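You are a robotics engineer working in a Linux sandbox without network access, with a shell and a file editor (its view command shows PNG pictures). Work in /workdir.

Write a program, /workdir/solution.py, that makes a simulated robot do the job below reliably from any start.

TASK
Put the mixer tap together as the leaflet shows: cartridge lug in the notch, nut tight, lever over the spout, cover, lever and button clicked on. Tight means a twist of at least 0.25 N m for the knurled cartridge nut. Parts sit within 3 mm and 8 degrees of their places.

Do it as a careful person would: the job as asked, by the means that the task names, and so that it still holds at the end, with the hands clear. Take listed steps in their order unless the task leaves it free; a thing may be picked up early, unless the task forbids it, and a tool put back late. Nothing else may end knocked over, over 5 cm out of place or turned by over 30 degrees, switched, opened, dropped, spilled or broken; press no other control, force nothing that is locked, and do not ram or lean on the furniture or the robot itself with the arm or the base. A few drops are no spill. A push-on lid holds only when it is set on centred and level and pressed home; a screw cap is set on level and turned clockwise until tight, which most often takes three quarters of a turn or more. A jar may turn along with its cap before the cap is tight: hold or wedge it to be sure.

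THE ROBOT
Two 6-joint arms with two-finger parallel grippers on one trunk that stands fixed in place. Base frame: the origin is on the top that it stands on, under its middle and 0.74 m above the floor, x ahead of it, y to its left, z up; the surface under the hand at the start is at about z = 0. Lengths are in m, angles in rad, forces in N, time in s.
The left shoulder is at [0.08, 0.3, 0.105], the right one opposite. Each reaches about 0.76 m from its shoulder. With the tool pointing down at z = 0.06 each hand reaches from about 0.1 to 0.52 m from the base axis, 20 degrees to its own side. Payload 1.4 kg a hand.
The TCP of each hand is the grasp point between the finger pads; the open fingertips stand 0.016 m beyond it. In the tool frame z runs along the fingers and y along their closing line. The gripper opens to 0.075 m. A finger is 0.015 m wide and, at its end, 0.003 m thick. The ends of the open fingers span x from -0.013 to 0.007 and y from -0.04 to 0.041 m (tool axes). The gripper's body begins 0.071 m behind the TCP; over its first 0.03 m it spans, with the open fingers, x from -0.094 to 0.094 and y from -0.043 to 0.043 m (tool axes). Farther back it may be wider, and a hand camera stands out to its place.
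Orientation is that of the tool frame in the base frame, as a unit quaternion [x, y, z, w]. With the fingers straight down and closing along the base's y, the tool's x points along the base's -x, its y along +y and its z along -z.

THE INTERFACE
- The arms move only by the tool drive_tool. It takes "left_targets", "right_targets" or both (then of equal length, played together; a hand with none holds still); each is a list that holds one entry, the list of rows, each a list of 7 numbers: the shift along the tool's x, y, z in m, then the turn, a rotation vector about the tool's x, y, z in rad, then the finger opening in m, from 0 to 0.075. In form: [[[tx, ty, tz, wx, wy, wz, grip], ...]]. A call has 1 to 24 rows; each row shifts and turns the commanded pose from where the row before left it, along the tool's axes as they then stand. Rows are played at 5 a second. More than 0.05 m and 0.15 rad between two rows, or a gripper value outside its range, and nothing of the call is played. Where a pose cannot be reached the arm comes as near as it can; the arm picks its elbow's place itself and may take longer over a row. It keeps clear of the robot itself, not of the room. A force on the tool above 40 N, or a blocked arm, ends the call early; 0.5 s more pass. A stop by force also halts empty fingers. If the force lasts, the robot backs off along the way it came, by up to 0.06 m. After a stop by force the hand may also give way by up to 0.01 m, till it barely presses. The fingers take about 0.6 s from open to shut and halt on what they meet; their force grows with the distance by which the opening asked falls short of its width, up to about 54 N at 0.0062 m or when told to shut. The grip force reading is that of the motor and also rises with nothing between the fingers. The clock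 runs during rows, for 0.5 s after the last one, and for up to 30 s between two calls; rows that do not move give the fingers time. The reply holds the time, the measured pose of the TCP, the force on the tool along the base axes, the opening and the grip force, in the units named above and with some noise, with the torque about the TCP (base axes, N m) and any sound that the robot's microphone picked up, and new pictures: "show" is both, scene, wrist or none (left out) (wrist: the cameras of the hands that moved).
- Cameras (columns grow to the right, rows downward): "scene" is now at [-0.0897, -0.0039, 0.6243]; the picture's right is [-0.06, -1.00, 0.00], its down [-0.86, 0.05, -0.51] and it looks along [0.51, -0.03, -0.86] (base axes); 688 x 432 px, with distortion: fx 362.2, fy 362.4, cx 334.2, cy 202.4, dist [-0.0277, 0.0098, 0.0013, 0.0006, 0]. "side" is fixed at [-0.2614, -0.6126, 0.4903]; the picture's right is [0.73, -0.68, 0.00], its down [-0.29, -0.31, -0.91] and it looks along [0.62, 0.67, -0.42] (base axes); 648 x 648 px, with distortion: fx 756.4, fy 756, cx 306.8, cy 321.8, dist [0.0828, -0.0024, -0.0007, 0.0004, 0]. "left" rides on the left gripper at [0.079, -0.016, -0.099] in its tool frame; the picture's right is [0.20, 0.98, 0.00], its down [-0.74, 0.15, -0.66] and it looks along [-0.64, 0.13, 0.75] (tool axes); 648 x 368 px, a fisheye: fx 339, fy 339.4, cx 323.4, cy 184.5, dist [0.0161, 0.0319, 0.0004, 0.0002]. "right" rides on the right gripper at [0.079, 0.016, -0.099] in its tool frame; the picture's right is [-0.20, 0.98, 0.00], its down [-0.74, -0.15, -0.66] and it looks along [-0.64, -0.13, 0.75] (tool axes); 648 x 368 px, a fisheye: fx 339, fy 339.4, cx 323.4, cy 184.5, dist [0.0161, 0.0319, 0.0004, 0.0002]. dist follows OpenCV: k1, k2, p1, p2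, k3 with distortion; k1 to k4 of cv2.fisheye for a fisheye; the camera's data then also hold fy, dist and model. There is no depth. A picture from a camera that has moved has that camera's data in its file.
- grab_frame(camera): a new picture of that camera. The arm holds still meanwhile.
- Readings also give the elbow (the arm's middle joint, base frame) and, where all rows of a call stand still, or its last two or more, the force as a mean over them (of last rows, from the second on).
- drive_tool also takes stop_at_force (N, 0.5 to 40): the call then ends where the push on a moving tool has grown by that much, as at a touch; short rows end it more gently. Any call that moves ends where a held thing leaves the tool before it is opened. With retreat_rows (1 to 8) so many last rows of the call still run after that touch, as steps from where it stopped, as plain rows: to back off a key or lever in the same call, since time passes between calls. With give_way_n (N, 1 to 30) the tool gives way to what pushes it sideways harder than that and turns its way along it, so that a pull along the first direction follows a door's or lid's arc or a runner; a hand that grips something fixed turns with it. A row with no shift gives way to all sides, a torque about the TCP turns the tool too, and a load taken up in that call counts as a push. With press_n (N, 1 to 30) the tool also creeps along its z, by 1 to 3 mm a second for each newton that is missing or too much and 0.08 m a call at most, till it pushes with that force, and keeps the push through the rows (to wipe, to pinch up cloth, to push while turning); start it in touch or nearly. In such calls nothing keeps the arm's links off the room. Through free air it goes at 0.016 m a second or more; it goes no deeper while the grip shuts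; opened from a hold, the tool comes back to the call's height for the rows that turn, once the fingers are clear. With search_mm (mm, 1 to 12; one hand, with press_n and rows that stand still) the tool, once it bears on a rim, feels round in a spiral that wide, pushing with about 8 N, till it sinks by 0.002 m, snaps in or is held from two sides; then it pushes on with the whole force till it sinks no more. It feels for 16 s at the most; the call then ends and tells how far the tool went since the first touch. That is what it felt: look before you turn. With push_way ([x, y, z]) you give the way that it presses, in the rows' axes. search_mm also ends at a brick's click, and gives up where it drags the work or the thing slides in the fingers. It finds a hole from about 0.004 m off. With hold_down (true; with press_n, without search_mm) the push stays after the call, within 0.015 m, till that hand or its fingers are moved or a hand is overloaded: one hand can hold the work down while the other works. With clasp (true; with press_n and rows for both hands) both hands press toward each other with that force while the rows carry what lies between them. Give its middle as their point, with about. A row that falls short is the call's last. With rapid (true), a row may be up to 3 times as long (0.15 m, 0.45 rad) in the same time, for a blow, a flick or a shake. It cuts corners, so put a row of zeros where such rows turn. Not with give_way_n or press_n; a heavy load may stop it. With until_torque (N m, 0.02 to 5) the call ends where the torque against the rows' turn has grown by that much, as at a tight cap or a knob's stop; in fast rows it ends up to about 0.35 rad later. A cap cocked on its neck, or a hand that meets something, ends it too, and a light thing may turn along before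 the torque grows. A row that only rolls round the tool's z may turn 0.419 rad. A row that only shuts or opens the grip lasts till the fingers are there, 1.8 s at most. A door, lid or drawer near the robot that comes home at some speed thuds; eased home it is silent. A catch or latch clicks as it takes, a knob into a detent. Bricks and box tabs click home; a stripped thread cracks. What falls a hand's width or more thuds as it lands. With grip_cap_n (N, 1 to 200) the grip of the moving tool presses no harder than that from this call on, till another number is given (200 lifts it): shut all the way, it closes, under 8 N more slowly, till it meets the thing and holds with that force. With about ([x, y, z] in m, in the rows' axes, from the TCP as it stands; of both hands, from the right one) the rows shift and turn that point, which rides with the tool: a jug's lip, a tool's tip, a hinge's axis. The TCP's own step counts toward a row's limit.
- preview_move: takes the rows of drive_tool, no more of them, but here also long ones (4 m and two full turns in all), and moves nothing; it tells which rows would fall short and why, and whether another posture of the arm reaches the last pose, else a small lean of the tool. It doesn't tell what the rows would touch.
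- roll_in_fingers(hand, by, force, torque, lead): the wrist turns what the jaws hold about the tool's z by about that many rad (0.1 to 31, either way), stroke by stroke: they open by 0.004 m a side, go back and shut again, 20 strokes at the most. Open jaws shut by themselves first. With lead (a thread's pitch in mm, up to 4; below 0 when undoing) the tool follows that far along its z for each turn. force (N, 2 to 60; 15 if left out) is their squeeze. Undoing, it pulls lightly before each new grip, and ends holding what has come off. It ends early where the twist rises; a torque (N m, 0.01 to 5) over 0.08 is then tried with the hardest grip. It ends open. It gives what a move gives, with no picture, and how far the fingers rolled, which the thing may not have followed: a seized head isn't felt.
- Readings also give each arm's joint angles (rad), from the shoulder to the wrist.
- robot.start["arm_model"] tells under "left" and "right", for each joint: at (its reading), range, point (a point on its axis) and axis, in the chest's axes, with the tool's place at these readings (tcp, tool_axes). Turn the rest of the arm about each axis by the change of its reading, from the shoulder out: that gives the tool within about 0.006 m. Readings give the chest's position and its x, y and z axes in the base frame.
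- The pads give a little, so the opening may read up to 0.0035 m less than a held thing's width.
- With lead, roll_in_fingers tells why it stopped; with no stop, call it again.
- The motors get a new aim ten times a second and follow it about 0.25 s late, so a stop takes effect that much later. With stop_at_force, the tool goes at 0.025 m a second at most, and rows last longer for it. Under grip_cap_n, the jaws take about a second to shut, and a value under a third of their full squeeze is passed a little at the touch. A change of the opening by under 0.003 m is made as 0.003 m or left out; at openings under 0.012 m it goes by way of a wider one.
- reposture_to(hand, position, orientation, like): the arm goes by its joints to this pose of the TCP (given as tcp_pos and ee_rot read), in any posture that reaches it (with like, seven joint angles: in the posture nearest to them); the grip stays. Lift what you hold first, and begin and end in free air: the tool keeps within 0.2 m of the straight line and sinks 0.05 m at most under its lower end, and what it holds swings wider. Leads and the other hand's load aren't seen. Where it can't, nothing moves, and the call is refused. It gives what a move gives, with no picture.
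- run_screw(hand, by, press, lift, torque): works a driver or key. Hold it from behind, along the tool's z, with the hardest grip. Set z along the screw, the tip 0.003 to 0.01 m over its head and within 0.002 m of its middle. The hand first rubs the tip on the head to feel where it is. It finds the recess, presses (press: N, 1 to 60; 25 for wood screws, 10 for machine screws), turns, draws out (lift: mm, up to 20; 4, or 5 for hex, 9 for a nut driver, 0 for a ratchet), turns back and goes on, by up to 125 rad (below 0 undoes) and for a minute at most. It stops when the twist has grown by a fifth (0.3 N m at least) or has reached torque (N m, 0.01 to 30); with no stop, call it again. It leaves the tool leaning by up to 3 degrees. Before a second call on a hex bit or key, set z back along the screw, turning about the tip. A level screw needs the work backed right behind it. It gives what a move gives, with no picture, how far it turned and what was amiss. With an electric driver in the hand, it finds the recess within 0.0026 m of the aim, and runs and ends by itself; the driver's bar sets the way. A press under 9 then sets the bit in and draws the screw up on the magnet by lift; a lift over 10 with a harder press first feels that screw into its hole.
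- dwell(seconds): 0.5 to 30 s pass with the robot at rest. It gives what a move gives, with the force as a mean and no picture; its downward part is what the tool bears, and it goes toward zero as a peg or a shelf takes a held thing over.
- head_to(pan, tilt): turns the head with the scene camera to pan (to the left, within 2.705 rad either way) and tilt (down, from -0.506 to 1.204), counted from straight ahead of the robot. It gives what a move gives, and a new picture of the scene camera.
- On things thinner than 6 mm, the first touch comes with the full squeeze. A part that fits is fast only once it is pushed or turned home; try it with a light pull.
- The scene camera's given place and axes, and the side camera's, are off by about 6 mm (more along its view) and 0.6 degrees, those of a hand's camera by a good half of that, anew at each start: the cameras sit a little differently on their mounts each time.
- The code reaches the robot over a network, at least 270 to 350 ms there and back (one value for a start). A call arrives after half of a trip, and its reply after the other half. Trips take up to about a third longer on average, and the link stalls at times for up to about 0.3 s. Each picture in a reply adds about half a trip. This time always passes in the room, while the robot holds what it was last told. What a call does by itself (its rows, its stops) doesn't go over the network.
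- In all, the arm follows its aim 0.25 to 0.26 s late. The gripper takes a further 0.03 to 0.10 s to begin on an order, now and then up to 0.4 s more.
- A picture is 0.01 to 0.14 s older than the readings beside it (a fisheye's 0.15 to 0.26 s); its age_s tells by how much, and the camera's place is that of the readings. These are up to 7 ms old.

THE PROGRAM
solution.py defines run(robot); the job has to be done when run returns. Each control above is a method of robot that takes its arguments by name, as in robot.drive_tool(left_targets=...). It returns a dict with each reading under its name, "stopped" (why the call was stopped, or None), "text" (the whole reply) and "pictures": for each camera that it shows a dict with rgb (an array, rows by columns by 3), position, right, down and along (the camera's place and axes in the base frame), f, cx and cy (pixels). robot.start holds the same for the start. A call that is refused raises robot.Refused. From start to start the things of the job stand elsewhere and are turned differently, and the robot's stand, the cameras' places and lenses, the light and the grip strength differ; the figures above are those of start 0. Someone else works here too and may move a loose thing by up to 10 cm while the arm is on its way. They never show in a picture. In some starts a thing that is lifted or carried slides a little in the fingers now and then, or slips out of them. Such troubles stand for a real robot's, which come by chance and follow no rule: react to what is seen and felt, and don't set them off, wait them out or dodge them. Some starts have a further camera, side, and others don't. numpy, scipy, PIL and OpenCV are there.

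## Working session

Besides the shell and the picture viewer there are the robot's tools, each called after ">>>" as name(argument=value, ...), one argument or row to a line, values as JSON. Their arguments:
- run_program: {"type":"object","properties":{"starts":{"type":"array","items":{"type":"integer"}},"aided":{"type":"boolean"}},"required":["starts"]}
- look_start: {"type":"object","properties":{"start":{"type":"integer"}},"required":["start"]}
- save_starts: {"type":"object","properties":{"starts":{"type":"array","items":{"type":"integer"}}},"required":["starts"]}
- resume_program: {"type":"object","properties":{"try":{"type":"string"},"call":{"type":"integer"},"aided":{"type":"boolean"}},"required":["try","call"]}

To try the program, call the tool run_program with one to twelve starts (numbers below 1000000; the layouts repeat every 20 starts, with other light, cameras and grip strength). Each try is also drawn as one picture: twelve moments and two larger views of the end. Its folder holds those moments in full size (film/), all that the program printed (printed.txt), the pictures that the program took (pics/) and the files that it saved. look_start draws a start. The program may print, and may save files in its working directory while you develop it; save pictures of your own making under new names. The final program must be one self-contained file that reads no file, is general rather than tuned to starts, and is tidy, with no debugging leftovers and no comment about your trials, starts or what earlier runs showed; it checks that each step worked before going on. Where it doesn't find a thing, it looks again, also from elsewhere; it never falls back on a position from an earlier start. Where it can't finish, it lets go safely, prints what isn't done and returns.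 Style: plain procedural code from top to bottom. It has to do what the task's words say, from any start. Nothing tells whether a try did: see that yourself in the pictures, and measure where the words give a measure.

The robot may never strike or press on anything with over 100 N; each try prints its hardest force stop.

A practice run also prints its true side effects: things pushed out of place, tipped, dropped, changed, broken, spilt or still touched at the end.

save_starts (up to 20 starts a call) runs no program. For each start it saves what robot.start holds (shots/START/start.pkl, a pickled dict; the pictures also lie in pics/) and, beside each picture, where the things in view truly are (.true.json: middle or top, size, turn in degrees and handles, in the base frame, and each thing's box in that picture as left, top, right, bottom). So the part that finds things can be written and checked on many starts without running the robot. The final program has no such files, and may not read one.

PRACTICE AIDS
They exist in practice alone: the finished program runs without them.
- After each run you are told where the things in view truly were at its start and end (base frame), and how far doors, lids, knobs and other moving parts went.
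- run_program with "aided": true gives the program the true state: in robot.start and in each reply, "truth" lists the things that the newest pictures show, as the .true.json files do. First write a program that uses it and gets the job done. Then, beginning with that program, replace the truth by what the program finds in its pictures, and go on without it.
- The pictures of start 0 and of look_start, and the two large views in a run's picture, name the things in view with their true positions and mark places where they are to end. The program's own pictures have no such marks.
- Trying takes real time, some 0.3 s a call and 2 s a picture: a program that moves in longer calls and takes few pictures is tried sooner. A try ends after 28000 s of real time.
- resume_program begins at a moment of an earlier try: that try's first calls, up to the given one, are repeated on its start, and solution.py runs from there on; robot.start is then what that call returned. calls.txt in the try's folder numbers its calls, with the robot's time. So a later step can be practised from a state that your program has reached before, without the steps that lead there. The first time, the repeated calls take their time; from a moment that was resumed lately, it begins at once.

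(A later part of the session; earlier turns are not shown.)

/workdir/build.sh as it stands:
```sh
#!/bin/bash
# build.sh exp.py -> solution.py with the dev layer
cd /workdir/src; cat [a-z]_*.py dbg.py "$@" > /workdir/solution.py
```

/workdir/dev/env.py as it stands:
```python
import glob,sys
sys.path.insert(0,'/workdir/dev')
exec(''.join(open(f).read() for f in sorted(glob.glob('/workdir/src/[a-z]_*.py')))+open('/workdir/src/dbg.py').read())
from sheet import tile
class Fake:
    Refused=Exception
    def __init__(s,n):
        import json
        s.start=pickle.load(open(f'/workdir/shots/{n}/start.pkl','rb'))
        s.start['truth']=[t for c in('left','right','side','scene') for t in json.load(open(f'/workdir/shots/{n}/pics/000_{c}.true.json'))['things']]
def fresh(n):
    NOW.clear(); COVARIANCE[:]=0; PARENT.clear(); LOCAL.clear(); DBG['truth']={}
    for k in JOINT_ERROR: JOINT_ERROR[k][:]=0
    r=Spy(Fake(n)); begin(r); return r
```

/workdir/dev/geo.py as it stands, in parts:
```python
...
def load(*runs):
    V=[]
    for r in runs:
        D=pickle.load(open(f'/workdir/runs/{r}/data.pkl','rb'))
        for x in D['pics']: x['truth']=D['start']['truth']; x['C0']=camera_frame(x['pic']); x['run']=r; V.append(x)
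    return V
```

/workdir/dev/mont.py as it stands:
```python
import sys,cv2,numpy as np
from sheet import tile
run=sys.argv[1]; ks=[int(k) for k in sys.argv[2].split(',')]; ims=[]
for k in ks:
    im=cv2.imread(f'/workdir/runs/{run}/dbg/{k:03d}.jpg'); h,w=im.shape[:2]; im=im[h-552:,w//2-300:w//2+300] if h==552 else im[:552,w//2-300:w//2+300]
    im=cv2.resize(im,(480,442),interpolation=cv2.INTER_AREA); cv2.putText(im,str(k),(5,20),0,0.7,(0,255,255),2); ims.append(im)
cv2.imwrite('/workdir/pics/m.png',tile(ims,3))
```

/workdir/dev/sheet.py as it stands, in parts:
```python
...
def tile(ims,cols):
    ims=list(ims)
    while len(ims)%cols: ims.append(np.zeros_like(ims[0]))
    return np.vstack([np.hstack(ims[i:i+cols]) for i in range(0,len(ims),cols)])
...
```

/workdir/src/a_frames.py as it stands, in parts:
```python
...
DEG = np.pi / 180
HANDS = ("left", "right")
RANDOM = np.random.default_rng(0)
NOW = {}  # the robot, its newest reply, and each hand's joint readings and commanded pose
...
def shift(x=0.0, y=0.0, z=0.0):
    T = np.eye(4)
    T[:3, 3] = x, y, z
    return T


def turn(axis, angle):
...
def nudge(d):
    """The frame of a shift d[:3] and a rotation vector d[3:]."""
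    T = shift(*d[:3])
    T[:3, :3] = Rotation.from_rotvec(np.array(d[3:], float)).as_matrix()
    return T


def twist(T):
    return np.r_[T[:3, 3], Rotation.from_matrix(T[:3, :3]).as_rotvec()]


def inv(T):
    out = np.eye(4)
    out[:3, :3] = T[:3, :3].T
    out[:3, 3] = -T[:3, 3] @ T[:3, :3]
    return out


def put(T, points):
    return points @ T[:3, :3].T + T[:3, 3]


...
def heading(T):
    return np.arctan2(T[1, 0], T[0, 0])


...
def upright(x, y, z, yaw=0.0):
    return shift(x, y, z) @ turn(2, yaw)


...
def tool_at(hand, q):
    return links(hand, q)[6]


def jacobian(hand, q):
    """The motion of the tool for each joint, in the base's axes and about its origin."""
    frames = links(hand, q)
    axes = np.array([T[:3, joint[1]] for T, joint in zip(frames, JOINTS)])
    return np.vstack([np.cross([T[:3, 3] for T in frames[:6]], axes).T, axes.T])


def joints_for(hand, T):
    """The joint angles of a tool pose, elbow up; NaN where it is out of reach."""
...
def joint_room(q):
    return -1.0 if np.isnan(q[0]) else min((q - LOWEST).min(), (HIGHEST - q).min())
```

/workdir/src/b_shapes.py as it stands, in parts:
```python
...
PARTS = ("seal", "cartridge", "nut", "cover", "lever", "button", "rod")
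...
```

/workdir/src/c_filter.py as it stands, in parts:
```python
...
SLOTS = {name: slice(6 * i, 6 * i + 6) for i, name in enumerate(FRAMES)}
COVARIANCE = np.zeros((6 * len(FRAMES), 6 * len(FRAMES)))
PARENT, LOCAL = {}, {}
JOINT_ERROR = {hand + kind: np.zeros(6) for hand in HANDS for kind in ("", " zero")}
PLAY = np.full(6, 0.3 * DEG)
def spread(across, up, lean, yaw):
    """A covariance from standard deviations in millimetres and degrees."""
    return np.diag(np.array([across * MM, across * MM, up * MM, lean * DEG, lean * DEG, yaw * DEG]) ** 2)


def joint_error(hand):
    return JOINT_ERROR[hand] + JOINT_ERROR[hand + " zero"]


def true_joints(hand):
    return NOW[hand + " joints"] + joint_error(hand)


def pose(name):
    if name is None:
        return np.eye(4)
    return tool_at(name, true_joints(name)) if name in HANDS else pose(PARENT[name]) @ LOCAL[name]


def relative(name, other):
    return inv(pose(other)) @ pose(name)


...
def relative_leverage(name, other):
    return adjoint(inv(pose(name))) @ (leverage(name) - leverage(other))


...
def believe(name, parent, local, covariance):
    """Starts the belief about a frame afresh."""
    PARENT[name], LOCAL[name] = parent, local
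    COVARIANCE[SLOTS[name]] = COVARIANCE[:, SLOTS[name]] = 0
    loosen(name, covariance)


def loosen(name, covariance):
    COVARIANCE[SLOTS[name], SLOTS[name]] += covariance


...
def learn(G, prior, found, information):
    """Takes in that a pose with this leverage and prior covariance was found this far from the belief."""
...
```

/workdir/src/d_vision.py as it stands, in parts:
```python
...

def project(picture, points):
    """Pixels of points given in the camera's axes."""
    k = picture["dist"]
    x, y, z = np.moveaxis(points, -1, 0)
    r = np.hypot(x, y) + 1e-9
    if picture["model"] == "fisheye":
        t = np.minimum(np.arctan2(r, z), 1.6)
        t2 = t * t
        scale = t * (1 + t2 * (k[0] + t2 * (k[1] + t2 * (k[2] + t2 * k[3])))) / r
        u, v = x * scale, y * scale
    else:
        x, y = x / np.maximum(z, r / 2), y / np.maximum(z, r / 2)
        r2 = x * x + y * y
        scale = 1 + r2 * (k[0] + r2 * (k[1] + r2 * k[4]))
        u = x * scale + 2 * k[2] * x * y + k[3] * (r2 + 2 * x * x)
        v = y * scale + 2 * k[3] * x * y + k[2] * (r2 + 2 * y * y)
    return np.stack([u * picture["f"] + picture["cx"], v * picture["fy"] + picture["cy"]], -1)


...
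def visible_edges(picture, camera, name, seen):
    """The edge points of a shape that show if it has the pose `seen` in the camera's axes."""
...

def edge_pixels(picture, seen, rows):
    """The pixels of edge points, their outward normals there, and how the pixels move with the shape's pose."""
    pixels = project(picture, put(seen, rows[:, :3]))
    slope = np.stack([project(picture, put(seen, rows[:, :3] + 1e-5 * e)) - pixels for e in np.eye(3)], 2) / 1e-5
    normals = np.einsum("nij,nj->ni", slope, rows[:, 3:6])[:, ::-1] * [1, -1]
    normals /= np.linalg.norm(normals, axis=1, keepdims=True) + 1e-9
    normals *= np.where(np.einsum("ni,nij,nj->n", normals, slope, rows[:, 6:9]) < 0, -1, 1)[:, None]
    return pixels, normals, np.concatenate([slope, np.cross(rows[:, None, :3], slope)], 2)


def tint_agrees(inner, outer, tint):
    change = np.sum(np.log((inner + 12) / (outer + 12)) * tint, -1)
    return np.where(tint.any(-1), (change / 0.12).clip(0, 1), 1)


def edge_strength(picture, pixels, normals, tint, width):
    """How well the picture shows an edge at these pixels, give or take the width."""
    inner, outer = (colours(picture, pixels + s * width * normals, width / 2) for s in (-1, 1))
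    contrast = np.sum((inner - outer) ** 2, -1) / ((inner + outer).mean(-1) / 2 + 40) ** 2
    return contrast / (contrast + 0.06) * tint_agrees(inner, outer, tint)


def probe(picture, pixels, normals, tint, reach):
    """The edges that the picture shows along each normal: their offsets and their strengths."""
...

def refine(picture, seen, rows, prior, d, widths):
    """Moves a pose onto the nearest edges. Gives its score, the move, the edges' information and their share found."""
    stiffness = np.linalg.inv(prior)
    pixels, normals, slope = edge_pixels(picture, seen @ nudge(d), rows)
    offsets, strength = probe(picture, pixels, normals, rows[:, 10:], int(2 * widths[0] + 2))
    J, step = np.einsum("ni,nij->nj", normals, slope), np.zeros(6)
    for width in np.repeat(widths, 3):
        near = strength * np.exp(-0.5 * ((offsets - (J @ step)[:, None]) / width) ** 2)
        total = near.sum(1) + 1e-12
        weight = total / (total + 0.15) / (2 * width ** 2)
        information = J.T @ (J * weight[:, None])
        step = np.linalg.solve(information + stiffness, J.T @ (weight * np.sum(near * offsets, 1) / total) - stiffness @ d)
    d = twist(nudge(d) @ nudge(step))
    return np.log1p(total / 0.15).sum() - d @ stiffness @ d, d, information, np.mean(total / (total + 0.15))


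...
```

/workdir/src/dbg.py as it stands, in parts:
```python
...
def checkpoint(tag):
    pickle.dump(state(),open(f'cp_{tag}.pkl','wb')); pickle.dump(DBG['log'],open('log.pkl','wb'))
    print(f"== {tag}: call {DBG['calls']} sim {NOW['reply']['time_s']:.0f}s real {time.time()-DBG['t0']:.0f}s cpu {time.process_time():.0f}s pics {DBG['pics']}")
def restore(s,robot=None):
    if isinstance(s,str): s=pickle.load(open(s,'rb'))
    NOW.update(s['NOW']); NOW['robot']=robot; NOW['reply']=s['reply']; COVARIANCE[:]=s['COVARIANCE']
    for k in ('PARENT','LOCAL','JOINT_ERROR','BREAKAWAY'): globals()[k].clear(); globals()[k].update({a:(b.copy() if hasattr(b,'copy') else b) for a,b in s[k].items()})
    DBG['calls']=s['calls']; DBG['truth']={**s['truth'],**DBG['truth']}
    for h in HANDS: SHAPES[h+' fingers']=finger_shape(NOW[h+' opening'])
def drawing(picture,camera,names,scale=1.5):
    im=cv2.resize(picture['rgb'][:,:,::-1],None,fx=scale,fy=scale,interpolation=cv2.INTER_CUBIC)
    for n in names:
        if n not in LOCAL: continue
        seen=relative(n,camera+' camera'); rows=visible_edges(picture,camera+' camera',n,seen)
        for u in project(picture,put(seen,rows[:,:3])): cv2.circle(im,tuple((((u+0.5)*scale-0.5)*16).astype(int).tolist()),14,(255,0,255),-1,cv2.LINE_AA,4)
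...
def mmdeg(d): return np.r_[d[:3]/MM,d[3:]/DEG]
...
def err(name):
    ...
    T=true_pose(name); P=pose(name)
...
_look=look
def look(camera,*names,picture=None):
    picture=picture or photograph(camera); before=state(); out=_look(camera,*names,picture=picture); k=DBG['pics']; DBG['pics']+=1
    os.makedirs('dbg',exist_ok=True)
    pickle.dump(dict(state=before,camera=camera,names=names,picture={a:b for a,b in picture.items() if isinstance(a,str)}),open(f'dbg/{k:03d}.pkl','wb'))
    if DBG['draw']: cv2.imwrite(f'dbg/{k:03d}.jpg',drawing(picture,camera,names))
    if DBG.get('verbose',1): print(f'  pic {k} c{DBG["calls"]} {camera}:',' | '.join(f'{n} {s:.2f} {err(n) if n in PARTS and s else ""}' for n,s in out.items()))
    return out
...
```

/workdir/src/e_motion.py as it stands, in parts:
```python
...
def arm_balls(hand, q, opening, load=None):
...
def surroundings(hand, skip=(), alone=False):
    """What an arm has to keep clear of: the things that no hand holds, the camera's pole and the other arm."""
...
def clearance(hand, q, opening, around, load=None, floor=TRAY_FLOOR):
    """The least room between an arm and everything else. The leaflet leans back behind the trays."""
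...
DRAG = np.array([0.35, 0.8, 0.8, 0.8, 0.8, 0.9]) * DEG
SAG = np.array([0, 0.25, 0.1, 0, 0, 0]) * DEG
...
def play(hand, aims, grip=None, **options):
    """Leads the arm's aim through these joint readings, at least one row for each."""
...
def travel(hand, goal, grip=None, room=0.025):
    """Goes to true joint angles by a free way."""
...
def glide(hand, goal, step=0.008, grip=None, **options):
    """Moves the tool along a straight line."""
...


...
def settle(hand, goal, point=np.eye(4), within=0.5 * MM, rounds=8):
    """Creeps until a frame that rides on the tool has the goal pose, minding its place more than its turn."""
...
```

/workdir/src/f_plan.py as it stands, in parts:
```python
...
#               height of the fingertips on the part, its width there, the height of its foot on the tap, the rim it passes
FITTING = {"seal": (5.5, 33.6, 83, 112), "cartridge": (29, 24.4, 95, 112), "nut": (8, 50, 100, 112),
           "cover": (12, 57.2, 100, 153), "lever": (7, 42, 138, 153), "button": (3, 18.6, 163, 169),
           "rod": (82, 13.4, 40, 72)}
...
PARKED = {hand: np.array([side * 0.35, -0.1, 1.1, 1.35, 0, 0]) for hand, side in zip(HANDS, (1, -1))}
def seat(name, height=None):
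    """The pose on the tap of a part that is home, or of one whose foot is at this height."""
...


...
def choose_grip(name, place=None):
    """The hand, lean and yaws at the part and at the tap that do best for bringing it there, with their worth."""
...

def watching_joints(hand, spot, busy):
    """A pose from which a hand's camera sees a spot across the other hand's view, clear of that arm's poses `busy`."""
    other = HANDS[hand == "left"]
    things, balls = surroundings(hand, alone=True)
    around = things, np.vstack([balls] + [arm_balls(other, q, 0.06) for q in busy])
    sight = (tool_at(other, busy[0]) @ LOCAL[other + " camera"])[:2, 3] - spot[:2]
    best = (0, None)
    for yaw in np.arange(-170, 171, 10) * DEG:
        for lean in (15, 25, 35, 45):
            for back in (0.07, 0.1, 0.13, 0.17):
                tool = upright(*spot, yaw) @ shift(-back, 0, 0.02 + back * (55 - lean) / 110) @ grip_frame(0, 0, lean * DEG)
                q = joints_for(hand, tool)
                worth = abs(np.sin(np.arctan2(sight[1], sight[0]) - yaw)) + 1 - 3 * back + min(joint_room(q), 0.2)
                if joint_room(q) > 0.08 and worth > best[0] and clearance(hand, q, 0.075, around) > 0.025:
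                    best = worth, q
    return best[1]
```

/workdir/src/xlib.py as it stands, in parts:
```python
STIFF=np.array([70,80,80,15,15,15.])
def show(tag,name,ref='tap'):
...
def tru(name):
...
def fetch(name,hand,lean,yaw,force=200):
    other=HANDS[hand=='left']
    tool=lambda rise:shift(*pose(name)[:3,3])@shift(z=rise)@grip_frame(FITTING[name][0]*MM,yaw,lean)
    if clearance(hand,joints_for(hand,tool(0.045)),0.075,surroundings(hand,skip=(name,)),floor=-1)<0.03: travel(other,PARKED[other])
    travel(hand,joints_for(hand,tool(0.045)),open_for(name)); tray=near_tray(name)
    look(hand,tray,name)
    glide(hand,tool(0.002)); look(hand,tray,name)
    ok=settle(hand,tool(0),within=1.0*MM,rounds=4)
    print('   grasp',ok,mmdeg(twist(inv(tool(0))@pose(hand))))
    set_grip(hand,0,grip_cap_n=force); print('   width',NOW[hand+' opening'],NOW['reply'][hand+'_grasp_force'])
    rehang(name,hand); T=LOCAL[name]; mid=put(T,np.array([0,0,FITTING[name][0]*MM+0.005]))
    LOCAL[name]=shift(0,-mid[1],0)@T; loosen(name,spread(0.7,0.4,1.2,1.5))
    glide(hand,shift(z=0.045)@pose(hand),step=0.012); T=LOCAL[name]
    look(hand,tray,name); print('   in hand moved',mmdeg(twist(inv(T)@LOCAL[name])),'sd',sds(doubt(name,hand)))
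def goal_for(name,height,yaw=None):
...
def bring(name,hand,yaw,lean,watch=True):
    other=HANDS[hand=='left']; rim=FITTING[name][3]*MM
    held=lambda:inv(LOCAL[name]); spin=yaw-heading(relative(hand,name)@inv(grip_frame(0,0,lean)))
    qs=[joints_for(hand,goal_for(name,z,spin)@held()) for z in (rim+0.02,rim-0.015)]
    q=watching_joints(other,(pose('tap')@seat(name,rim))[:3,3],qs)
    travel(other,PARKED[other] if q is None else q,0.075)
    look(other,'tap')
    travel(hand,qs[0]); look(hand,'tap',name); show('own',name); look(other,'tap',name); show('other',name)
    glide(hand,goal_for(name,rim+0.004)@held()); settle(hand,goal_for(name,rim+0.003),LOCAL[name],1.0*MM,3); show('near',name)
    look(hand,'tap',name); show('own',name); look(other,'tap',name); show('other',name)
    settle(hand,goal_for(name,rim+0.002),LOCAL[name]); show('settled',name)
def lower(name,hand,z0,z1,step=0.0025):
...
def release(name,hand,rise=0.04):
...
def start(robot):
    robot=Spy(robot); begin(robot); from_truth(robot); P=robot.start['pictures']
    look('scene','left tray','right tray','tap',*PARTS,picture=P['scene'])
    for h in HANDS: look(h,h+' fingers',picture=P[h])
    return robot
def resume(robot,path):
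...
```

View /workdir/pics/m.png

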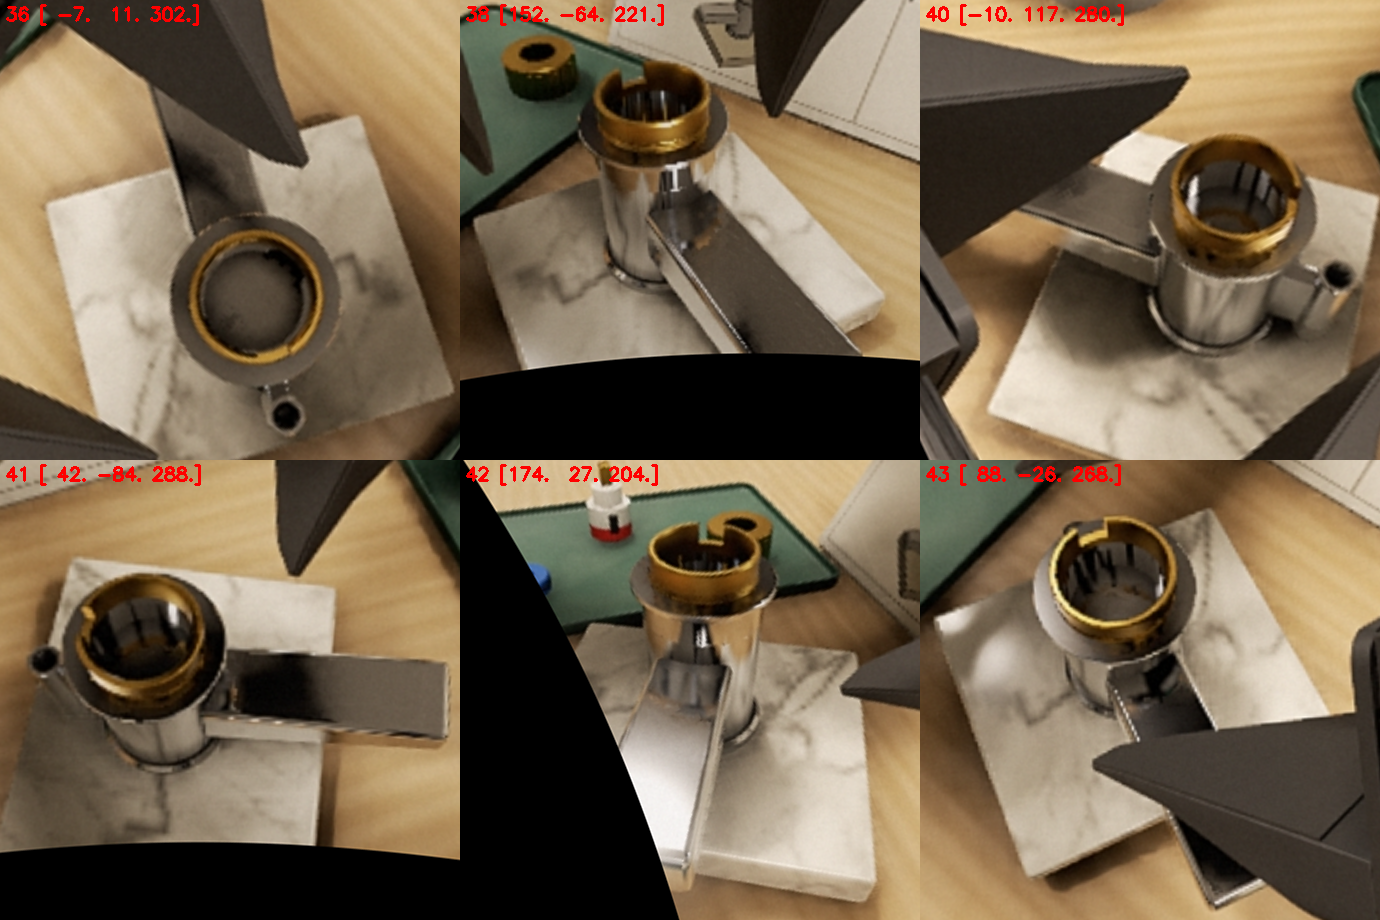

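```bash
cd /workdir/src && python3 - <<'EOF'
s=open('d_vision.py').read()
a=s.index('def edge_pixels'); b=s.index('def tint_agrees')
s=s[:a]+'''def edge_pixels(picture, views, d):
    """For views (pose, edge points) moved by d: the pixels, their outward normals, how they move with d, and tints."""
    out = []
    for i, (seen, rows) in enumerate(views):
        seen = seen @ nudge(d[6 * i:6 * i + 6])
        pixels = project(picture, put(seen, rows[:, :3]))
        step = np.stack([project(picture, put(seen, rows[:, :3] + 1e-5 * e)) - pixels for e in np.eye(3)], 2) / 1e-5
        normals = np.einsum("nij,nj->ni", step, rows[:, 3:6])[:, ::-1] * [1, -1]
        normals /= np.linalg.norm(normals, axis=1, keepdims=True) + 1e-9
        normals *= np.where(np.einsum("ni,nij,nj->n", normals, step, rows[:, 6:9]) < 0, -1, 1)[:, None]
        slope = np.zeros((len(rows), 2, len(d)))
        slope[..., 6 * i:6 * i + 6] = np.concatenate([step, np.cross(rows[:, None, :3], step)], 2)
        out.append((pixels, normals, slope, rows[:, 10:]))
    return [np.concatenate(parts) for parts in zip(*out)]


'''+s[b:]
a=s.index('def refine')
s=s[:a]+'''def refine(picture, views, prior, d, widths):
    """Moves views onto the nearest edges. Gives a score, the move, the edges' information and which were found."""
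    stiffness = np.linalg.inv(prior)
    pixels, normals, slope, tint = edge_pixels(picture, views, d)
    offsets, strength = probe(picture, pixels, normals, tint, int(2 * widths[0] + 2))
    J, step = np.einsum("ni,nij->nj", normals, slope), np.zeros(len(d))
    for width in np.repeat(widths, 3):
        near = strength * np.exp(-0.5 * ((offsets - (J @ step)[:, None]) / width) ** 2)
        total = near.sum(1) + 1e-12
        weight = total / (total + 0.15) / (2 * width ** 2)
        information = J.T @ (J * weight[:, None])
        step = np.linalg.solve(information + stiffness, J.T @ (weight * np.sum(near * offsets, 1) / total) - stiffness @ d)
    d = d + step
    return np.log1p(total / 0.15).sum() - 0.7 * d @ stiffness @ d, d, information, total / (total + 0.15)


def likely_moves(picture, views, prior, count=6):
    """Draws moves of the views from their prior and keeps those that best meet the picture's edges."""
    found = edge_pixels(picture, views, np.zeros(len(prior)))
    pixels, normals, slope, tint = (part[::len(part) // 160 + 1] for part in found)
    root = np.linalg.cholesky(prior)
    _, sizes, ways = np.linalg.svd((slope @ root).reshape(-1, len(prior)) / np.sqrt(len(pixels)), full_matrices=False)
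    root, sizes = root @ ways[sizes > 0.2].T, sizes[sizes > 0.2]
    slope = (slope @ root).reshape(2 * len(pixels), -1).T
    draws, reach = np.zeros((1, len(sizes))), 1.6 * sizes.max(initial=0)
    while reach > 1.2:
        width = float(np.clip(np.round(reach / 3), 2, 5))
        scatter = np.minimum(reach / sizes, 1.6) * RANDOM.uniform(0.5, 1.2, (1000, 1))
        draws = np.vstack([draws, draws[np.arange(1000) % len(draws)] + RANDOM.normal(0, scatter)])
        moved = pixels + (draws @ slope).reshape(len(draws), -1, 2)
        score = edge_strength(picture, moved, normals, tint, width).sum(1) - 1.5 * np.linalg.norm(draws, axis=1)
        kept = []
        for i in np.argsort(-score)[:150]:
            if len(kept) < 20 and np.all(np.linalg.norm((draws[kept] - draws[i]) * sizes, axis=1) > width):
                kept.append(i)
        draws, reach = draws[kept], min(reach / 2, 5.0)
    return [np.zeros(len(prior))] + list(draws[:count] @ root.T)


def fit(picture, camera, names):
    """Fits things to a picture together and learns from it. Gives, for those in view, the share of edges found."""
    views = {name: (relative(name, camera), visible_edges(picture, camera, name, relative(name, camera)))
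             for name in names if name in LOCAL}
    names = [name for name in views if len(views[name][1]) >= 12]
    if not names:
        return {}
    views = [views[name] for name in names]
    G = np.vstack([relative_leverage(name, camera) for name in names])
    prior = G @ COVARIANCE @ G.T + np.kron(np.eye(len(names)), spread(0.2, 0.2, 0.15, 0.15))
    tries = [refine(picture, views, prior, d, (2.0, 1.3)) for d in likely_moves(picture, views, prior)]
    d = max(tries, key=lambda result: result[0])[1]
    for widths in ((1.3, 1.0), (0.8,)):
        views = [(seen, visible_edges(picture, camera, name, seen @ nudge(move)))
                 for name, (seen, _), move in zip(names, views, d.reshape(-1, 6))]
        if not any(len(rows) for _, rows in views):
            return {}
        _, d, information, found = refine(picture, views, prior, d, widths)
    found = np.split(found, np.cumsum([len(rows) for _, rows in views]))
    shares = {name: part.sum() / (len(part) + 1) for name, part in zip(names, found)}
    if min(shares.values()) > FOUND:
        learn(G, prior, d, information)
        return shares
    return {**shares, **fit(picture, camera, [name for name in names if shares[name] > min(shares.values())])}


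def photograph(camera):
    return NOW["robot"].grab_frame(camera=camera)["pictures"][camera]


def look(camera, *names, picture=None):
    """Takes a picture and fits in it first what stands about, then each of these things."""
    picture = picture or photograph(camera)
    standing = [name for name in ("tap", "left tray", "right tray", *PARTS) if PARENT.get(name) is None]
    shares = fit(picture, camera + " camera", [name for name in standing if name not in names])
    for name in names:
        shares[name] = fit(picture, camera + " camera", [name]).get(name, 0.0)
    return shares


'''
s=s.replace('''def project(picture, points):''','''FOUND = 0.55  # the share of its edges that a thing has to show


def project(picture, points):''',1)
open('d_vision.py','w').write(s)
s=open('dbg.py').read()
s=s.replace("drawing(picture,camera,names))","drawing(picture,camera,out))").replace("""f'{n} {s:.2f} {err(n) if n in PARTS and s else ""}'""","""f'{n[:7]} {s:.2f}{" "+err(n) if n in names and s else ""}'""").replace("' | '.join(f'{n[:7]}","'|'.join(f'{n[:7]}")
open('dbg.py','w').write(s)
s=open('xlib.py').read()
s=s.replace("look(hand,tray,name)","look(hand,name)").replace("look(other,'tap')","look(other)").replace("'tap',name); show","name); show").replace("look('scene','left tray','right tray','tap',*PARTS,","look('scene',").replace("for h in HANDS: look(h,h+' fingers',picture=P[h])","for h in HANDS: fit(P[h],h+' camera',[h+' fingers'])")
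open('xlib.py','w').write(s)
EOF
cd ../dev; cat > replay.py <<'EOF'
exec(open('/workdir/dev/env.py').read())
# re-run the filter over a run's pictures, keeping the hand offsets from the replay
import glob
run=sys.argv[1]; os.chdir('/tmp'); ims=[]
for k in [int(x) for x in sys.argv[2].split(',')]:
    D=pickle.load(open(f'/workdir/runs/{run}/dbg/{k:03d}.pkl','rb')); restore(D['state']); pic=D['picture']; cam=D['camera']+' camera'
    seen=relative('tap',cam); t=time.time(); names=[n for n in D['names'] if n in PARTS]
    out=_look(D['camera'],*names,picture=pic); print(k,{n:round(float(s),2) for n,s in out.items()},mmdeg(twist(inv(seen)@relative('tap',cam))),f'{time.time()-t:.1f}s')
    ims.append(drawing(pic,D['camera'],out,1.5)[-400:,136:836])
cv2.imwrite('/workdir/pics/m.png',tile(ims,2))
EOF
python3 replay.py 009_start2 6,18,10,22
```

```text
6 {'tap': 0.61, 'left tray': 0.59, 'cartridge': 0.75, 'nut': 0.0, 'cover': 0.0} [  3.36  36.77 -27.39   5.46  -3.6    0.03] 0.2s
18 {'tap': 0.53, 'left tray': 0.63, 'nut': 0.73} [ 10.   -15.61   6.21  -0.66   0.07   2.53] 0.1s
10 {'tap': 0.69, 'left tray': 0.64, 'cartridge': 0.4, 'nut': 0.46, 'seal': 0.7} [ 0.49  0.62 -0.4   0.61 -0.47  0.81] 0.1s
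22 {'tap': 0.5, 'left tray': 0.61, 'nut': 0.75, 'cartridge': 0.45} [ 0.45 -0.39 -0.29  0.05 -0.27  0.74] 0.1s
```

View /workdir/pics/m.png

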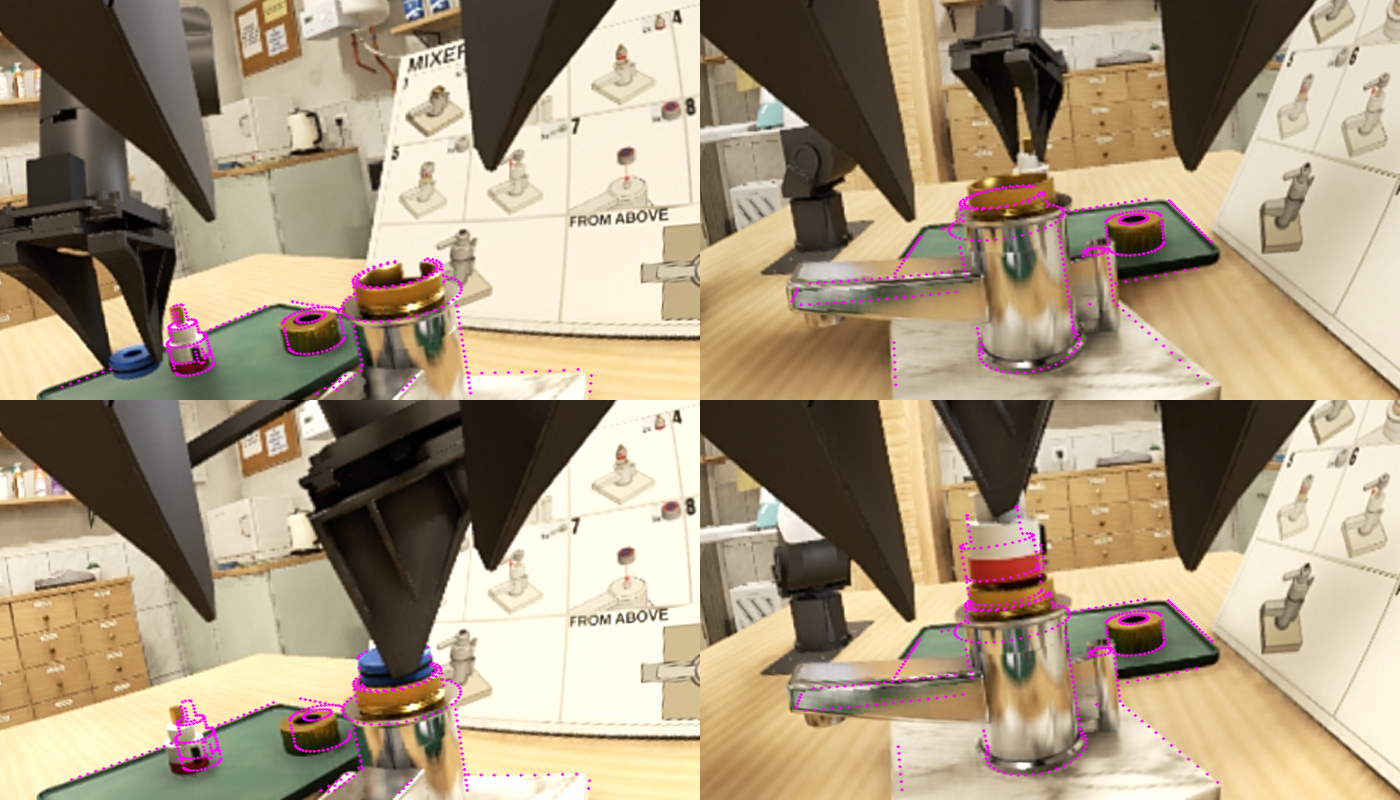

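```bash
cd /workdir/src && cat >> xlib.py <<'EOF'
def bear(hand,name,goals,force,hold=2):
    """aims so that the held part follows goals (true poses) while pushing down with force(s)"""
    path=np.array([true_joints(hand)]+[joints_for(hand,g@inv(LOCAL[name])) for g in goals]); aims=[]
    lead=DRAG*np.clip(np.diff(path,axis=0)/(0.15*DEG),-1,1); lead[0]=0
    for q,l,g,f in zip(path[1:],lead,goals,np.broadcast_to(force,len(goals))):
        F=np.array([0,0,-f]); aims.append(q-joint_error(hand)-SAG+l+jacobian(hand,q).T@np.r_[F,np.cross(g[:3,3],F)]/STIFF)
    return play(hand,aims+[aims[-1]-lead[-1]]*hold)
EOF
cat > x3.py <<'EOF'
def run(robot):
    resume(robot,'/workdir/runs/009_start2/cp_cartridge_in.pkl'); name,hand='cartridge','left'
    def see(tag): show(tag,name); photograph('scene'); tru(name)
    for f in (4,10):
        bear(hand,name,[goal_for(name,0.1015)]*2,f); see(f'push {f}')
    for a in (4,-4,8,-8,0):
        y=heading(relative(name,'tap')); z=relative(name,'tap')[2,3]
        bear(hand,name,[goal_for(name,z)@turn(2,t) for t in np.linspace(y,a*DEG,4)],5); see(f'twist {a}')
    for f in (15,25):
        z=relative(name,'tap')[2,3]; bear(hand,name,[goal_for(name,z)]*2,f); see(f'push {f}')
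    bear(hand,name,[pose(name)],0); see('rest')
    release(name,hand); look(hand,name); tru(name); checkpoint('done')
EOF
../build.sh xlib.py x3.py
```

```text
(no output)
```

>>> resume_program(
  try="009_start2",
  call=82,
  aided=true,
)

```text
start 2: the program ran to its end; ended at 146 s after 23 calls; force stops 0; side effects: none; picture: runs/010_start2/film.png
truly, at the start (base frame, m): tap body middle [0.286, -0.004, 0.056], turned -74.0 degrees; seal plate middle [0.235, 0.185, 0.011], turned -90.0 degrees; tap cartridge middle [0.31, 0.253, 0.034], turned -180.0 degrees; waste rod middle [0.41, -0.305, 0.053], turned -90.0 degrees; knurled cartridge nut middle [0.4, 0.19, 0.017], turned -90.0 degrees; dome cover middle [0.395, -0.22, 0.024], turned -90.0 degrees; tap lever middle [0.267, -0.225, 0.021], turned -90.0 degrees; lever button middle [0.26, -0.305, 0.011], turned -90.0 degrees; green lever tray middle [0.32, -0.26, 0.02], turned -90.0 degrees; green cartridge tray middle [0.32, 0.22, 0.006], turned -90.0 degrees; mixer tap leaflet middle [0.572, -0.006, 0.133], turned -90.0 degrees; blue bulb tray middle [0.52, -0.524, -0.184], turned -90.0 degrees
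truly, at the end (base frame, m): tap body middle [0.286, -0.004, 0.056], turned -74.0 degrees; seal plate middle [0.309, 0.003, 0.09], turned -15.0 degrees; tap cartridge middle [0.311, 0.002, 0.125], turned -72.0 degrees; waste rod middle [0.41, -0.305, 0.053], turned -90.0 degrees; knurled cartridge nut middle [0.4, 0.19, 0.017], turned -90.0 degrees; dome cover middle [0.395, -0.22, 0.024], turned -90.0 degrees; tap lever middle [0.267, -0.225, 0.021], turned -90.0 degrees; lever button middle [0.26, -0.305, 0.011], turned -90.0 degrees; green lever tray middle [0.32, -0.26, 0.02], turned -90.0 degrees; mixer tap leaflet middle [0.572, -0.006, 0.133], turned -90.0 degrees; green cartridge tray middle [0.32, 0.22, 0.006], turned -90.0 degrees
   push 4 c83 rel [ 0.2  0.6  5.6  0.4  0.1 -0. ] sd [2.17 2.19 2.36 0.55] F [-1.6, 2.7, 1.0] w 0.0233
   TRUE cartridge [  0.8  -0.1 102. ] yaw 0.0 tilt 1 [0.102, 0.16] True tap [0.286, -0.004, 0.056] -74.0
   push 10 c85 rel [ 0.6  0.7  5.1  0.3  0.1 -0.1] sd [2.18 2.19 2.37 0.55] F [-0.4, 1.2, 7.5] w 0.0233
   TRUE cartridge [  0.8  -0.1 102. ] yaw 0.0 tilt 1 [0.102, 0.16] True tap [0.286, -0.004, 0.056] -74.0
   twist 4 c87 rel [ 0.5  0.6  5.   0.1 -0.   2.8] sd [2.25 2.21 2.43 0.57] F [-0.4, 2.4, 2.5] w 0.0233
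   TRUE cartridge [  0.8  -0.  101. ] yaw 3.0 tilt 1 [0.101, 0.16] True tap [0.286, -0.004, 0.056] -74.0
   twist -4 c89 rel [-0.6  0.6  4.1  0.   0.  -2.7] sd [2.32 2.26 2.51 0.56] F [-0.2, -1.3, 2.9] w 0.0233
   TRUE cartridge [-0.2  0.1 99. ] yaw -3.0 tilt 1 [0.099, 0.158] True tap [0.286, -0.004, 0.056] -74.0
   twist 8 c91 rel [-0.4  1.1  2.5  0.2 -0.   6.3] sd [2.43 2.26 2.54 0.59] F [0.2, 2.9, 0.5] w 0.0229
   TRUE cartridge [ 0.1  1.3 98. ] yaw 6.0 tilt 1 [0.098, 0.157] True tap [0.286, -0.004, 0.056] -74.0
   twist -8 c93 rel [-1.4  2.6  1.6  0.2  0.2 -5.6] sd [2.43 2.34 2.6  0.57] F [0.1, -2.2, 5.1] w 0.0229
   TRUE cartridge [ 0.1  1.1 97. ] yaw 1.0 tilt 2 [0.097, 0.156] True tap [0.286, -0.004, 0.056] -74.0
   twist 0 c95 rel [-0.3  2.2  0.8  0.2 -0.1 -2.1] sd [2.46 2.33 2.6  0.58] F [0.6, 1.7, 3.8] w 0.0229
   TRUE cartridge [ 0.1  1.2 97. ] yaw 2.0 tilt 2 [0.097, 0.156] True tap [0.286, -0.004, 0.056] -74.0
   push 15 c97 rel [ 0.7  2.  -0.5  0.  -0.3 -2.1] sd [2.46 2.33 2.6  0.58] F [-0.7, 0.1, 12.9] w 0.0229
   TRUE cartridge [ 1.1  0.9 97. ] yaw 2.0 tilt 2 [0.097, 0.156] True tap [0.286, -0.004, 0.056] -74.0
   push 25 c99 rel [ 1.7  0.9 -4.3 -0.4 -0.6 -1.4] sd [2.46 2.33 2.6  0.58] F [-0.8, 0.0, 20.9] w 0.0229
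   TRUE cartridge [ 0.1  1.2 96. ] yaw 2.0 tilt 1 [0.096, 0.155] True tap [0.286, -0.004, 0.056] -74.0
   rest c101 rel [-0.6  2.5  0.5  0.3 -0.1 -1.2] sd [2.48 2.33 2.61 0.58] F [-0.7, 0.8, -0.2] w 0.0229
   TRUE cartridge [ 0.1  1.2 96. ] yaw 2.0 tilt 1 [0.096, 0.155] True tap [0.286, -0.004, 0.056] -74.0
  pic 0 c105 left: tap 0.73|left tr 0.84|right t 0.71|nut 0.78|cover 0.63|cartrid 0.66 err [ 0.6  0.2 -1. ] yaw -3 tilt 0.2/1
   TRUE cartridge [ 0.1  1.2 96. ] yaw 2.0 tilt 1 [0.096, 0.155] True tap [0.286, -0.004, 0.056] -74.0
== done: call 105 sim 145s real 161s cpu 1s pics 1
```

```bash
cd /workdir
head -3 runs/010_start2/calls.txt; tail -1 runs/010_start2/calls.txt; cd src && python3 - <<'EOF'
s=open('f_plan.py').read()
s=s.replace('''"seal": (5.5, 33.6, 83, 112), "cartridge": (29, 24.4, 95, 112), "nut": (8, 50, 100, 112),
           "cover": (12, 57.2, 100, 153), "lever": (7, 42, 138, 153)''','''"seal": (5.5, 33.6, 84, 112), "cartridge": (29, 24.4, 96, 112), "nut": (8, 50, 101, 154),
           "cover": (12, 57.2, 100, 154), "lever": (7, 42, 138, 154)''')
a=s.index('def watching_joints')
s=s[:a]+'''def viewing_joints(hand, spot, away, worth, around=None):
    """Joint angles at which a hand's camera sees a spot past its fingers, from this far away.

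    Among the poses with room around them it takes the one of most worth(way, q), `way` pointing to the camera.
    """
    around, options = around or surroundings(hand), []
    for bearing, height, roll, far, aside in RANDOM.uniform((-np.pi, 0.15, -1.5, 0.9, 0.05), (np.pi, 1.4, 1.5, 1.25, 0.3), (3000, 5)):
        toward = upright(*spot, bearing) @ turn(1, np.pi / 2 + height) @ turn(2, np.pi / 2 + roll)
        q = joints_for(hand, toward @ shift(z=-far * away) @ turn(0, -aside) @ inv(LOCAL[hand + " camera"]))
        if joint_room(q) > 0.1:
            options.append((worth(-toward[:3, 2], q) - far, q))
    options.sort(key=lambda option: -option[0])
    return next((q for _, q in options if clearance(hand, q, 0.075, around) > 0.03), None)


def watching_joints(hand, spot, busy):
    """A pose from which a hand's camera sees a spot across the other hand's view, clear of that arm's poses `busy`."""
    other = HANDS[hand == "left"]
    things, balls = surroundings(hand, alone=True)
    sight = (tool_at(other, busy[0]) @ LOCAL[other + " camera"])[:2, 3] - spot[:2]
    across = np.array([sight[1], -sight[0], 0]) / np.linalg.norm(sight)
    return viewing_joints(hand, spot, 0.21, lambda way, q: abs(way @ across) - 2 * abs(way[2] - 0.4),
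                          (things, np.vstack([balls] + [arm_balls(other, q, 0.06) for q in busy])))


'''
open('f_plan.py','w').write(s)
EOF
cat >> xlib.py <<'EOF'
def survey(hand,n=3):
    seen=[]; other=HANDS[hand=='left']
    for k in range(n):
        spot=LOCAL[hand+' tray'][:3,3]*(1-0.25*k)+0.25*k*LOCAL['tap'][:3,3]
        q=viewing_joints(hand,spot,0.28,lambda way,q:way[2]+min([np.linalg.norm(q-s) for s in seen]+[1.5])-0.15*np.linalg.norm(q-true_joints(hand)))
        seen.append(q); travel(hand,q,0.075,0.035); a=pose(hand); look(hand,hand+' fingers'); print('     moved',mmdeg(twist(inv(a)@pose(hand))),'q',q)
    print(hand,'zero',JOINT_ERROR[hand+' zero']/DEG,'sd',np.sqrt(np.diag(COVARIANCE)[SLOTS[hand+' zero']])/DEG)
def axis_torque(hand):
    r=NOW['reply']; f=np.array(r[hand+'_wrist_force']); return (np.array(r[hand+'_ft_torque'])+np.cross(pose(hand)[:3,3]-pose('tap')[:3,3],f))[2]
EOF
cat > x4.py <<'EOF'
def run(robot):
    robot=resume(robot,'/workdir/runs/010_start2/cp_done.pkl')
    for k in ('right','right zero'): COVARIANCE[SLOTS[k]]=0; COVARIANCE[:,SLOTS[k]]=0; JOINT_ERROR[k][:]=0
    loosen('right',np.diag(PLAY**2)); loosen('right zero',np.eye(6)*(2*DEG)**2); loosen('right camera',spread(1,1,0.2,0.2))
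    believe('cartridge','tap',seat('cartridge'),spread(0.5,0.3,0.7,2))
    glide('left',shift(z=0.02)@pose('left')); travel('left',PARKED['left']); travel('right',PARKED['right']); survey('right'); travel('right',PARKED['right']); checkpoint('cal')
    name='nut'; hand,lean,yaw,there=choose_grip(name)[1]; other=HANDS[hand=='left']; print(hand,lean/DEG,yaw/DEG,there/DEG)
    fetch(name,hand,lean,yaw,20); checkpoint('nut_held')
    bring(name,hand,there,lean); tru(name)
    glide(hand,goal_for(name,0.126)@inv(LOCAL[name]),0.005); settle(hand,goal_for(name,0.124),LOCAL[name]); look(hand,name); look(other,name); show('low',name); tru(name); checkpoint('nut_over')
    lower(name,hand,0.124,0.104); look(other,name); tru(name); checkpoint('nut_on')
EOF
../build.sh xlib.py x4.py
```

```text
1 6.9 s drive_tool
2 7.2 s grab_frame
3 9.9 s drive_tool
105 145.8 s grab_frame
```

>>> resume_program(
  try="010_start2",
  call=105,
  aided=true,
)

```text
start 2: the program ran to its end; ended at 262 s after 66 calls; force stops 0; side effects: mx nut is still touched; picture: runs/011_start2/film.png
truly, at the start (base frame, m): tap body middle [0.286, -0.004, 0.056], turned -74.0 degrees; seal plate middle [0.235, 0.185, 0.011], turned -90.0 degrees; tap cartridge middle [0.31, 0.253, 0.034], turned -180.0 degrees; waste rod middle [0.41, -0.305, 0.053], turned -90.0 degrees; knurled cartridge nut middle [0.4, 0.19, 0.017], turned -90.0 degrees; dome cover middle [0.395, -0.22, 0.024], turned -90.0 degrees; tap lever middle [0.267, -0.225, 0.021], turned -90.0 degrees; lever button middle [0.26, -0.305, 0.011], turned -90.0 degrees; green lever tray middle [0.32, -0.26, 0.02], turned -90.0 degrees; green cartridge tray middle [0.32, 0.22, 0.006], turned -90.0 degrees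; mixer tap leaflet middle [0.572, -0.006, 0.133], turned -90.0 degrees; blue bulb tray middle [0.52, -0.524, -0.184], turned -90.0 degrees
truly, at the end (base frame, m): tap body middle [0.286, -0.004, 0.056], turned -74.0 degrees; tap cartridge middle [0.311, 0.002, 0.125], turned -72.0 degrees; waste rod middle [0.41, -0.305, 0.053], turned -90.0 degrees; knurled cartridge nut middle [0.309, 0.002, 0.12], turned -22.0 degrees; dome cover middle [0.395, -0.22, 0.024], turned -90.0 degrees; tap lever middle [0.267, -0.225, 0.021], turned -90.0 degrees; lever button middle [0.26, -0.305, 0.011], turned -90.0 degrees; green cartridge tray middle [0.32, 0.22, 0.006], turned -90.0 degrees; mixer tap leaflet middle [0.572, -0.006, 0.133], turned -90.0 degrees; green lever tray middle [0.32, -0.26, 0.02], turned -90.0 degrees
right: tap 0.76|left tr 0.77|nut 0.78 err [1.1 0.7 1. ] yaw -0 tilt 1.1/1
   other c130 rel [ 1.3 -2.5 67.  -1.   0.6 52.6] sd [0.36 0.36 0.3  0.33] F [-2.1, 1.4, -2.6] w 0.0503
   near c134 rel [ 0.7  0.3 54.4 -0.1 -0.  52.4] sd [1.79 1.6  2.09 0.51] F [0.3, 0.4, -1.2] w 0.0503
  pic 9 c135 left: tap 0.70|left tr 0.75|right t 0.84|cover 0.75|lever 0.70|button 0.74|rod 0.69|nut 0.74 err [1.  0.4 0.9] yaw -0 tilt 0.3/0
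   own c135 rel [ 0.7 -0.9 53.9 -0.2  0.2 52.4] sd [0.33 0.43 0.36 0.28] F [0.3, 0.4, -1.2] w 0.0503
  pic 10 c136 right: tap 0.77|left tr 0.80|nut 0.80 err [1.2 0.2 0.7] yaw -0 tilt 0.3/0
   other c136 rel [ 0.6 -0.7 53.7 -0.2  0.3 52.4] sd [0.31 0.31 0.27 0.27] F [0.3, 0.4, -1.2] w 0.0503
   settled c144 rel [-0.   0.7 55.8  0.2 -0.  52.3] sd [1.37 1.07 1.33 0.36] F [0.2, -1.1, -0.6] w 0.0503
   TRUE nut [  0.8   1.5 156. ] yaw 52.0 tilt 1 [0.156, 0.181] True tap [0.286, -0.004, 0.056] -74.0
  pic 11 c153 left: tap 0.68|left tr 0.71|right t 0.83|cover 0.75|lever 0.72|button 0.73|rod 0.70|nut 0.72 err [0.3 0.7 0.7] yaw 0 tilt 0.1/0
  pic 12 c154 right: tap 0.76|left tr 0.80|nut 0.76 err [0.3 0.6 0.7] yaw 0 tilt 0.2/0
   low c154 rel [ 0.4 -1.1 21.6 -0.1  0.2 52.2] sd [0.28 0.29 0.26 0.24] F [0.0, -0.9, -1.3] w 0.0503
   TRUE nut [  0.3  -0.4 122. ] yaw 52.0 tilt 0 [0.122, 0.147] True tap [0.286, -0.004, 0.056] -74.0
== nut_over: call 154 sim 240s real 146s cpu 5s pics 13
   z 121.5 c156 rel [-0.  -1.  18.8 -0.2  0.1 52.2] sd [1.07 1.09 1.66 0.38] F [0.6, 0.3, -2.0] w 0.0503
   z 119.0 c158 rel [ 0.5 -0.4 17.1 -0.2  0.  52.2] sd [1.29 1.34 1.84 0.42] F [-0.4, 0.7, -0.3] w 0.0503
   z 116.5 c160 rel [-0.7  1.1 15.3  0.2 -0.2 52.2] sd [1.53 1.55 2.01 0.45] F [-0.9, -0.5, -1.5] w 0.0503
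   z 114.0 c162 rel [ 0.4  1.6 13.2  0.2 -0.1 52.1] sd [1.7  1.7  2.16 0.47] F [0.3, 0.2, -0.8] w 0.0503
   z 111.5 c164 rel [-0.2  1.3 10.7  0.2 -0.3 52.1] sd [1.83 1.8  2.22 0.49] F [-0.8, 0.7, -1.4] w 0.0503
   z 109.0 c166 rel [-0.6  1.1  8.4  0.2  0.  52.2] sd [1.89 1.86 2.27 0.5 ] F [-1.0, 0.1, -0.8] w 0.0503
   z 106.5 c168 rel [-0.   1.5  8.3  0.7 -0.  52.1] sd [1.95 1.91 2.38 0.51] F [0.0, -2.2, 1.3] w 0.0503
   z 104.0 c170 rel [-0.1  1.5  7.9  0.6  0.  52. ] sd [1.96 1.91 2.4  0.51] F [-1.4, -0.8, 1.1] w 0.0503
  pic 13 c171 right: tap 0.76|left tr 0.80|nut 0.79 err [ 0.3 -0.9  0.7] yaw 0 tilt 0.5/0
   TRUE nut [  0.5   0.6 108. ] yaw 52.0 tilt 0 [0.108, 0.132] True tap [0.286, -0.004, 0.056] -74.0
== nut_on: call 171 sim 261s real 183s cpu 5s pics 14
```

```bash
cd /workdir; head -16 runs/011_start2/printed.txt | cut -c1-200; cd dev; python3 mont.py 011_start2 0,1,2,11,12,13
```

```text
  pic 0 c110 right: right t 0.78|cover 0.81|lever 0.80|button 0.73|rod 0.59|right f 0.78 
     moved [-2.55  1.38  0.05 -4.41 -4.55  0.85] q [ 0.01  0.13  1.67  1.43  0.12 -0.7 ]
  pic 1 c112 right: tap 0.73|right t 0.76|cover 0.79|lever 0.79|button 0.71|right f 0.59 
     moved [-1.86 -1.62 -4.07 -0.3  -0.38 -0.54] q [-0.15 -0.14  2.16  1.02  0.62 -1.89]
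  pic 2 c115 right: tap 0.67|right t 0.75|cover 0.75|right f 0.80 
     moved [-16.9   10.95   2.94  -0.64  -1.48  -1.3 ] q [ 0.83  0.14  1.67  1.35 -0.2   0.71]
right zero [ 0.26 -5.1   4.65 -5.75  0.77 -0.96] sd [0.22 0.28 0.3  0.26 0.22 0.33]
== cal: call 116 sim 183s real 72s cpu 2s pics 3
left 25.0 -100.0 -29.999999999999996
  pic 3 c118 left: tap 0.61|left tr 0.82|right t 0.82|cover 0.68|lever 0.71|rod 0.74|nut 0.81 err [ 0.5  0.7 -0.1] yaw -0 tilt 0.1/0
  pic 4 c120 left: tap 0.49|left tr 0.81|right t 0.81|cover 0.73|nut 0.81 err [ 0.5  0.7 -0.1] yaw 0 tilt 0.1/0
   grasp True [ 0.55  0.16  0.14 -0.13  0.19  0.1 ]
   width 0.0503 16.8
  pic 5 c125 left: tap 0.53|left tr 0.82|right t 0.81|cover 0.67|lever 0.64|nut 0.79 err [-0.3  1.6  1.7] yaw 0 tilt 0.8/1
   in hand moved [-0.44  0.17 -0.32 -0.1   0.04 -0.12] sd [0.35 0.54 0.45 0.46 0.5  2.52]
== nut_held: call 125 sim 201s real 89s cpu 3s pics 6
```

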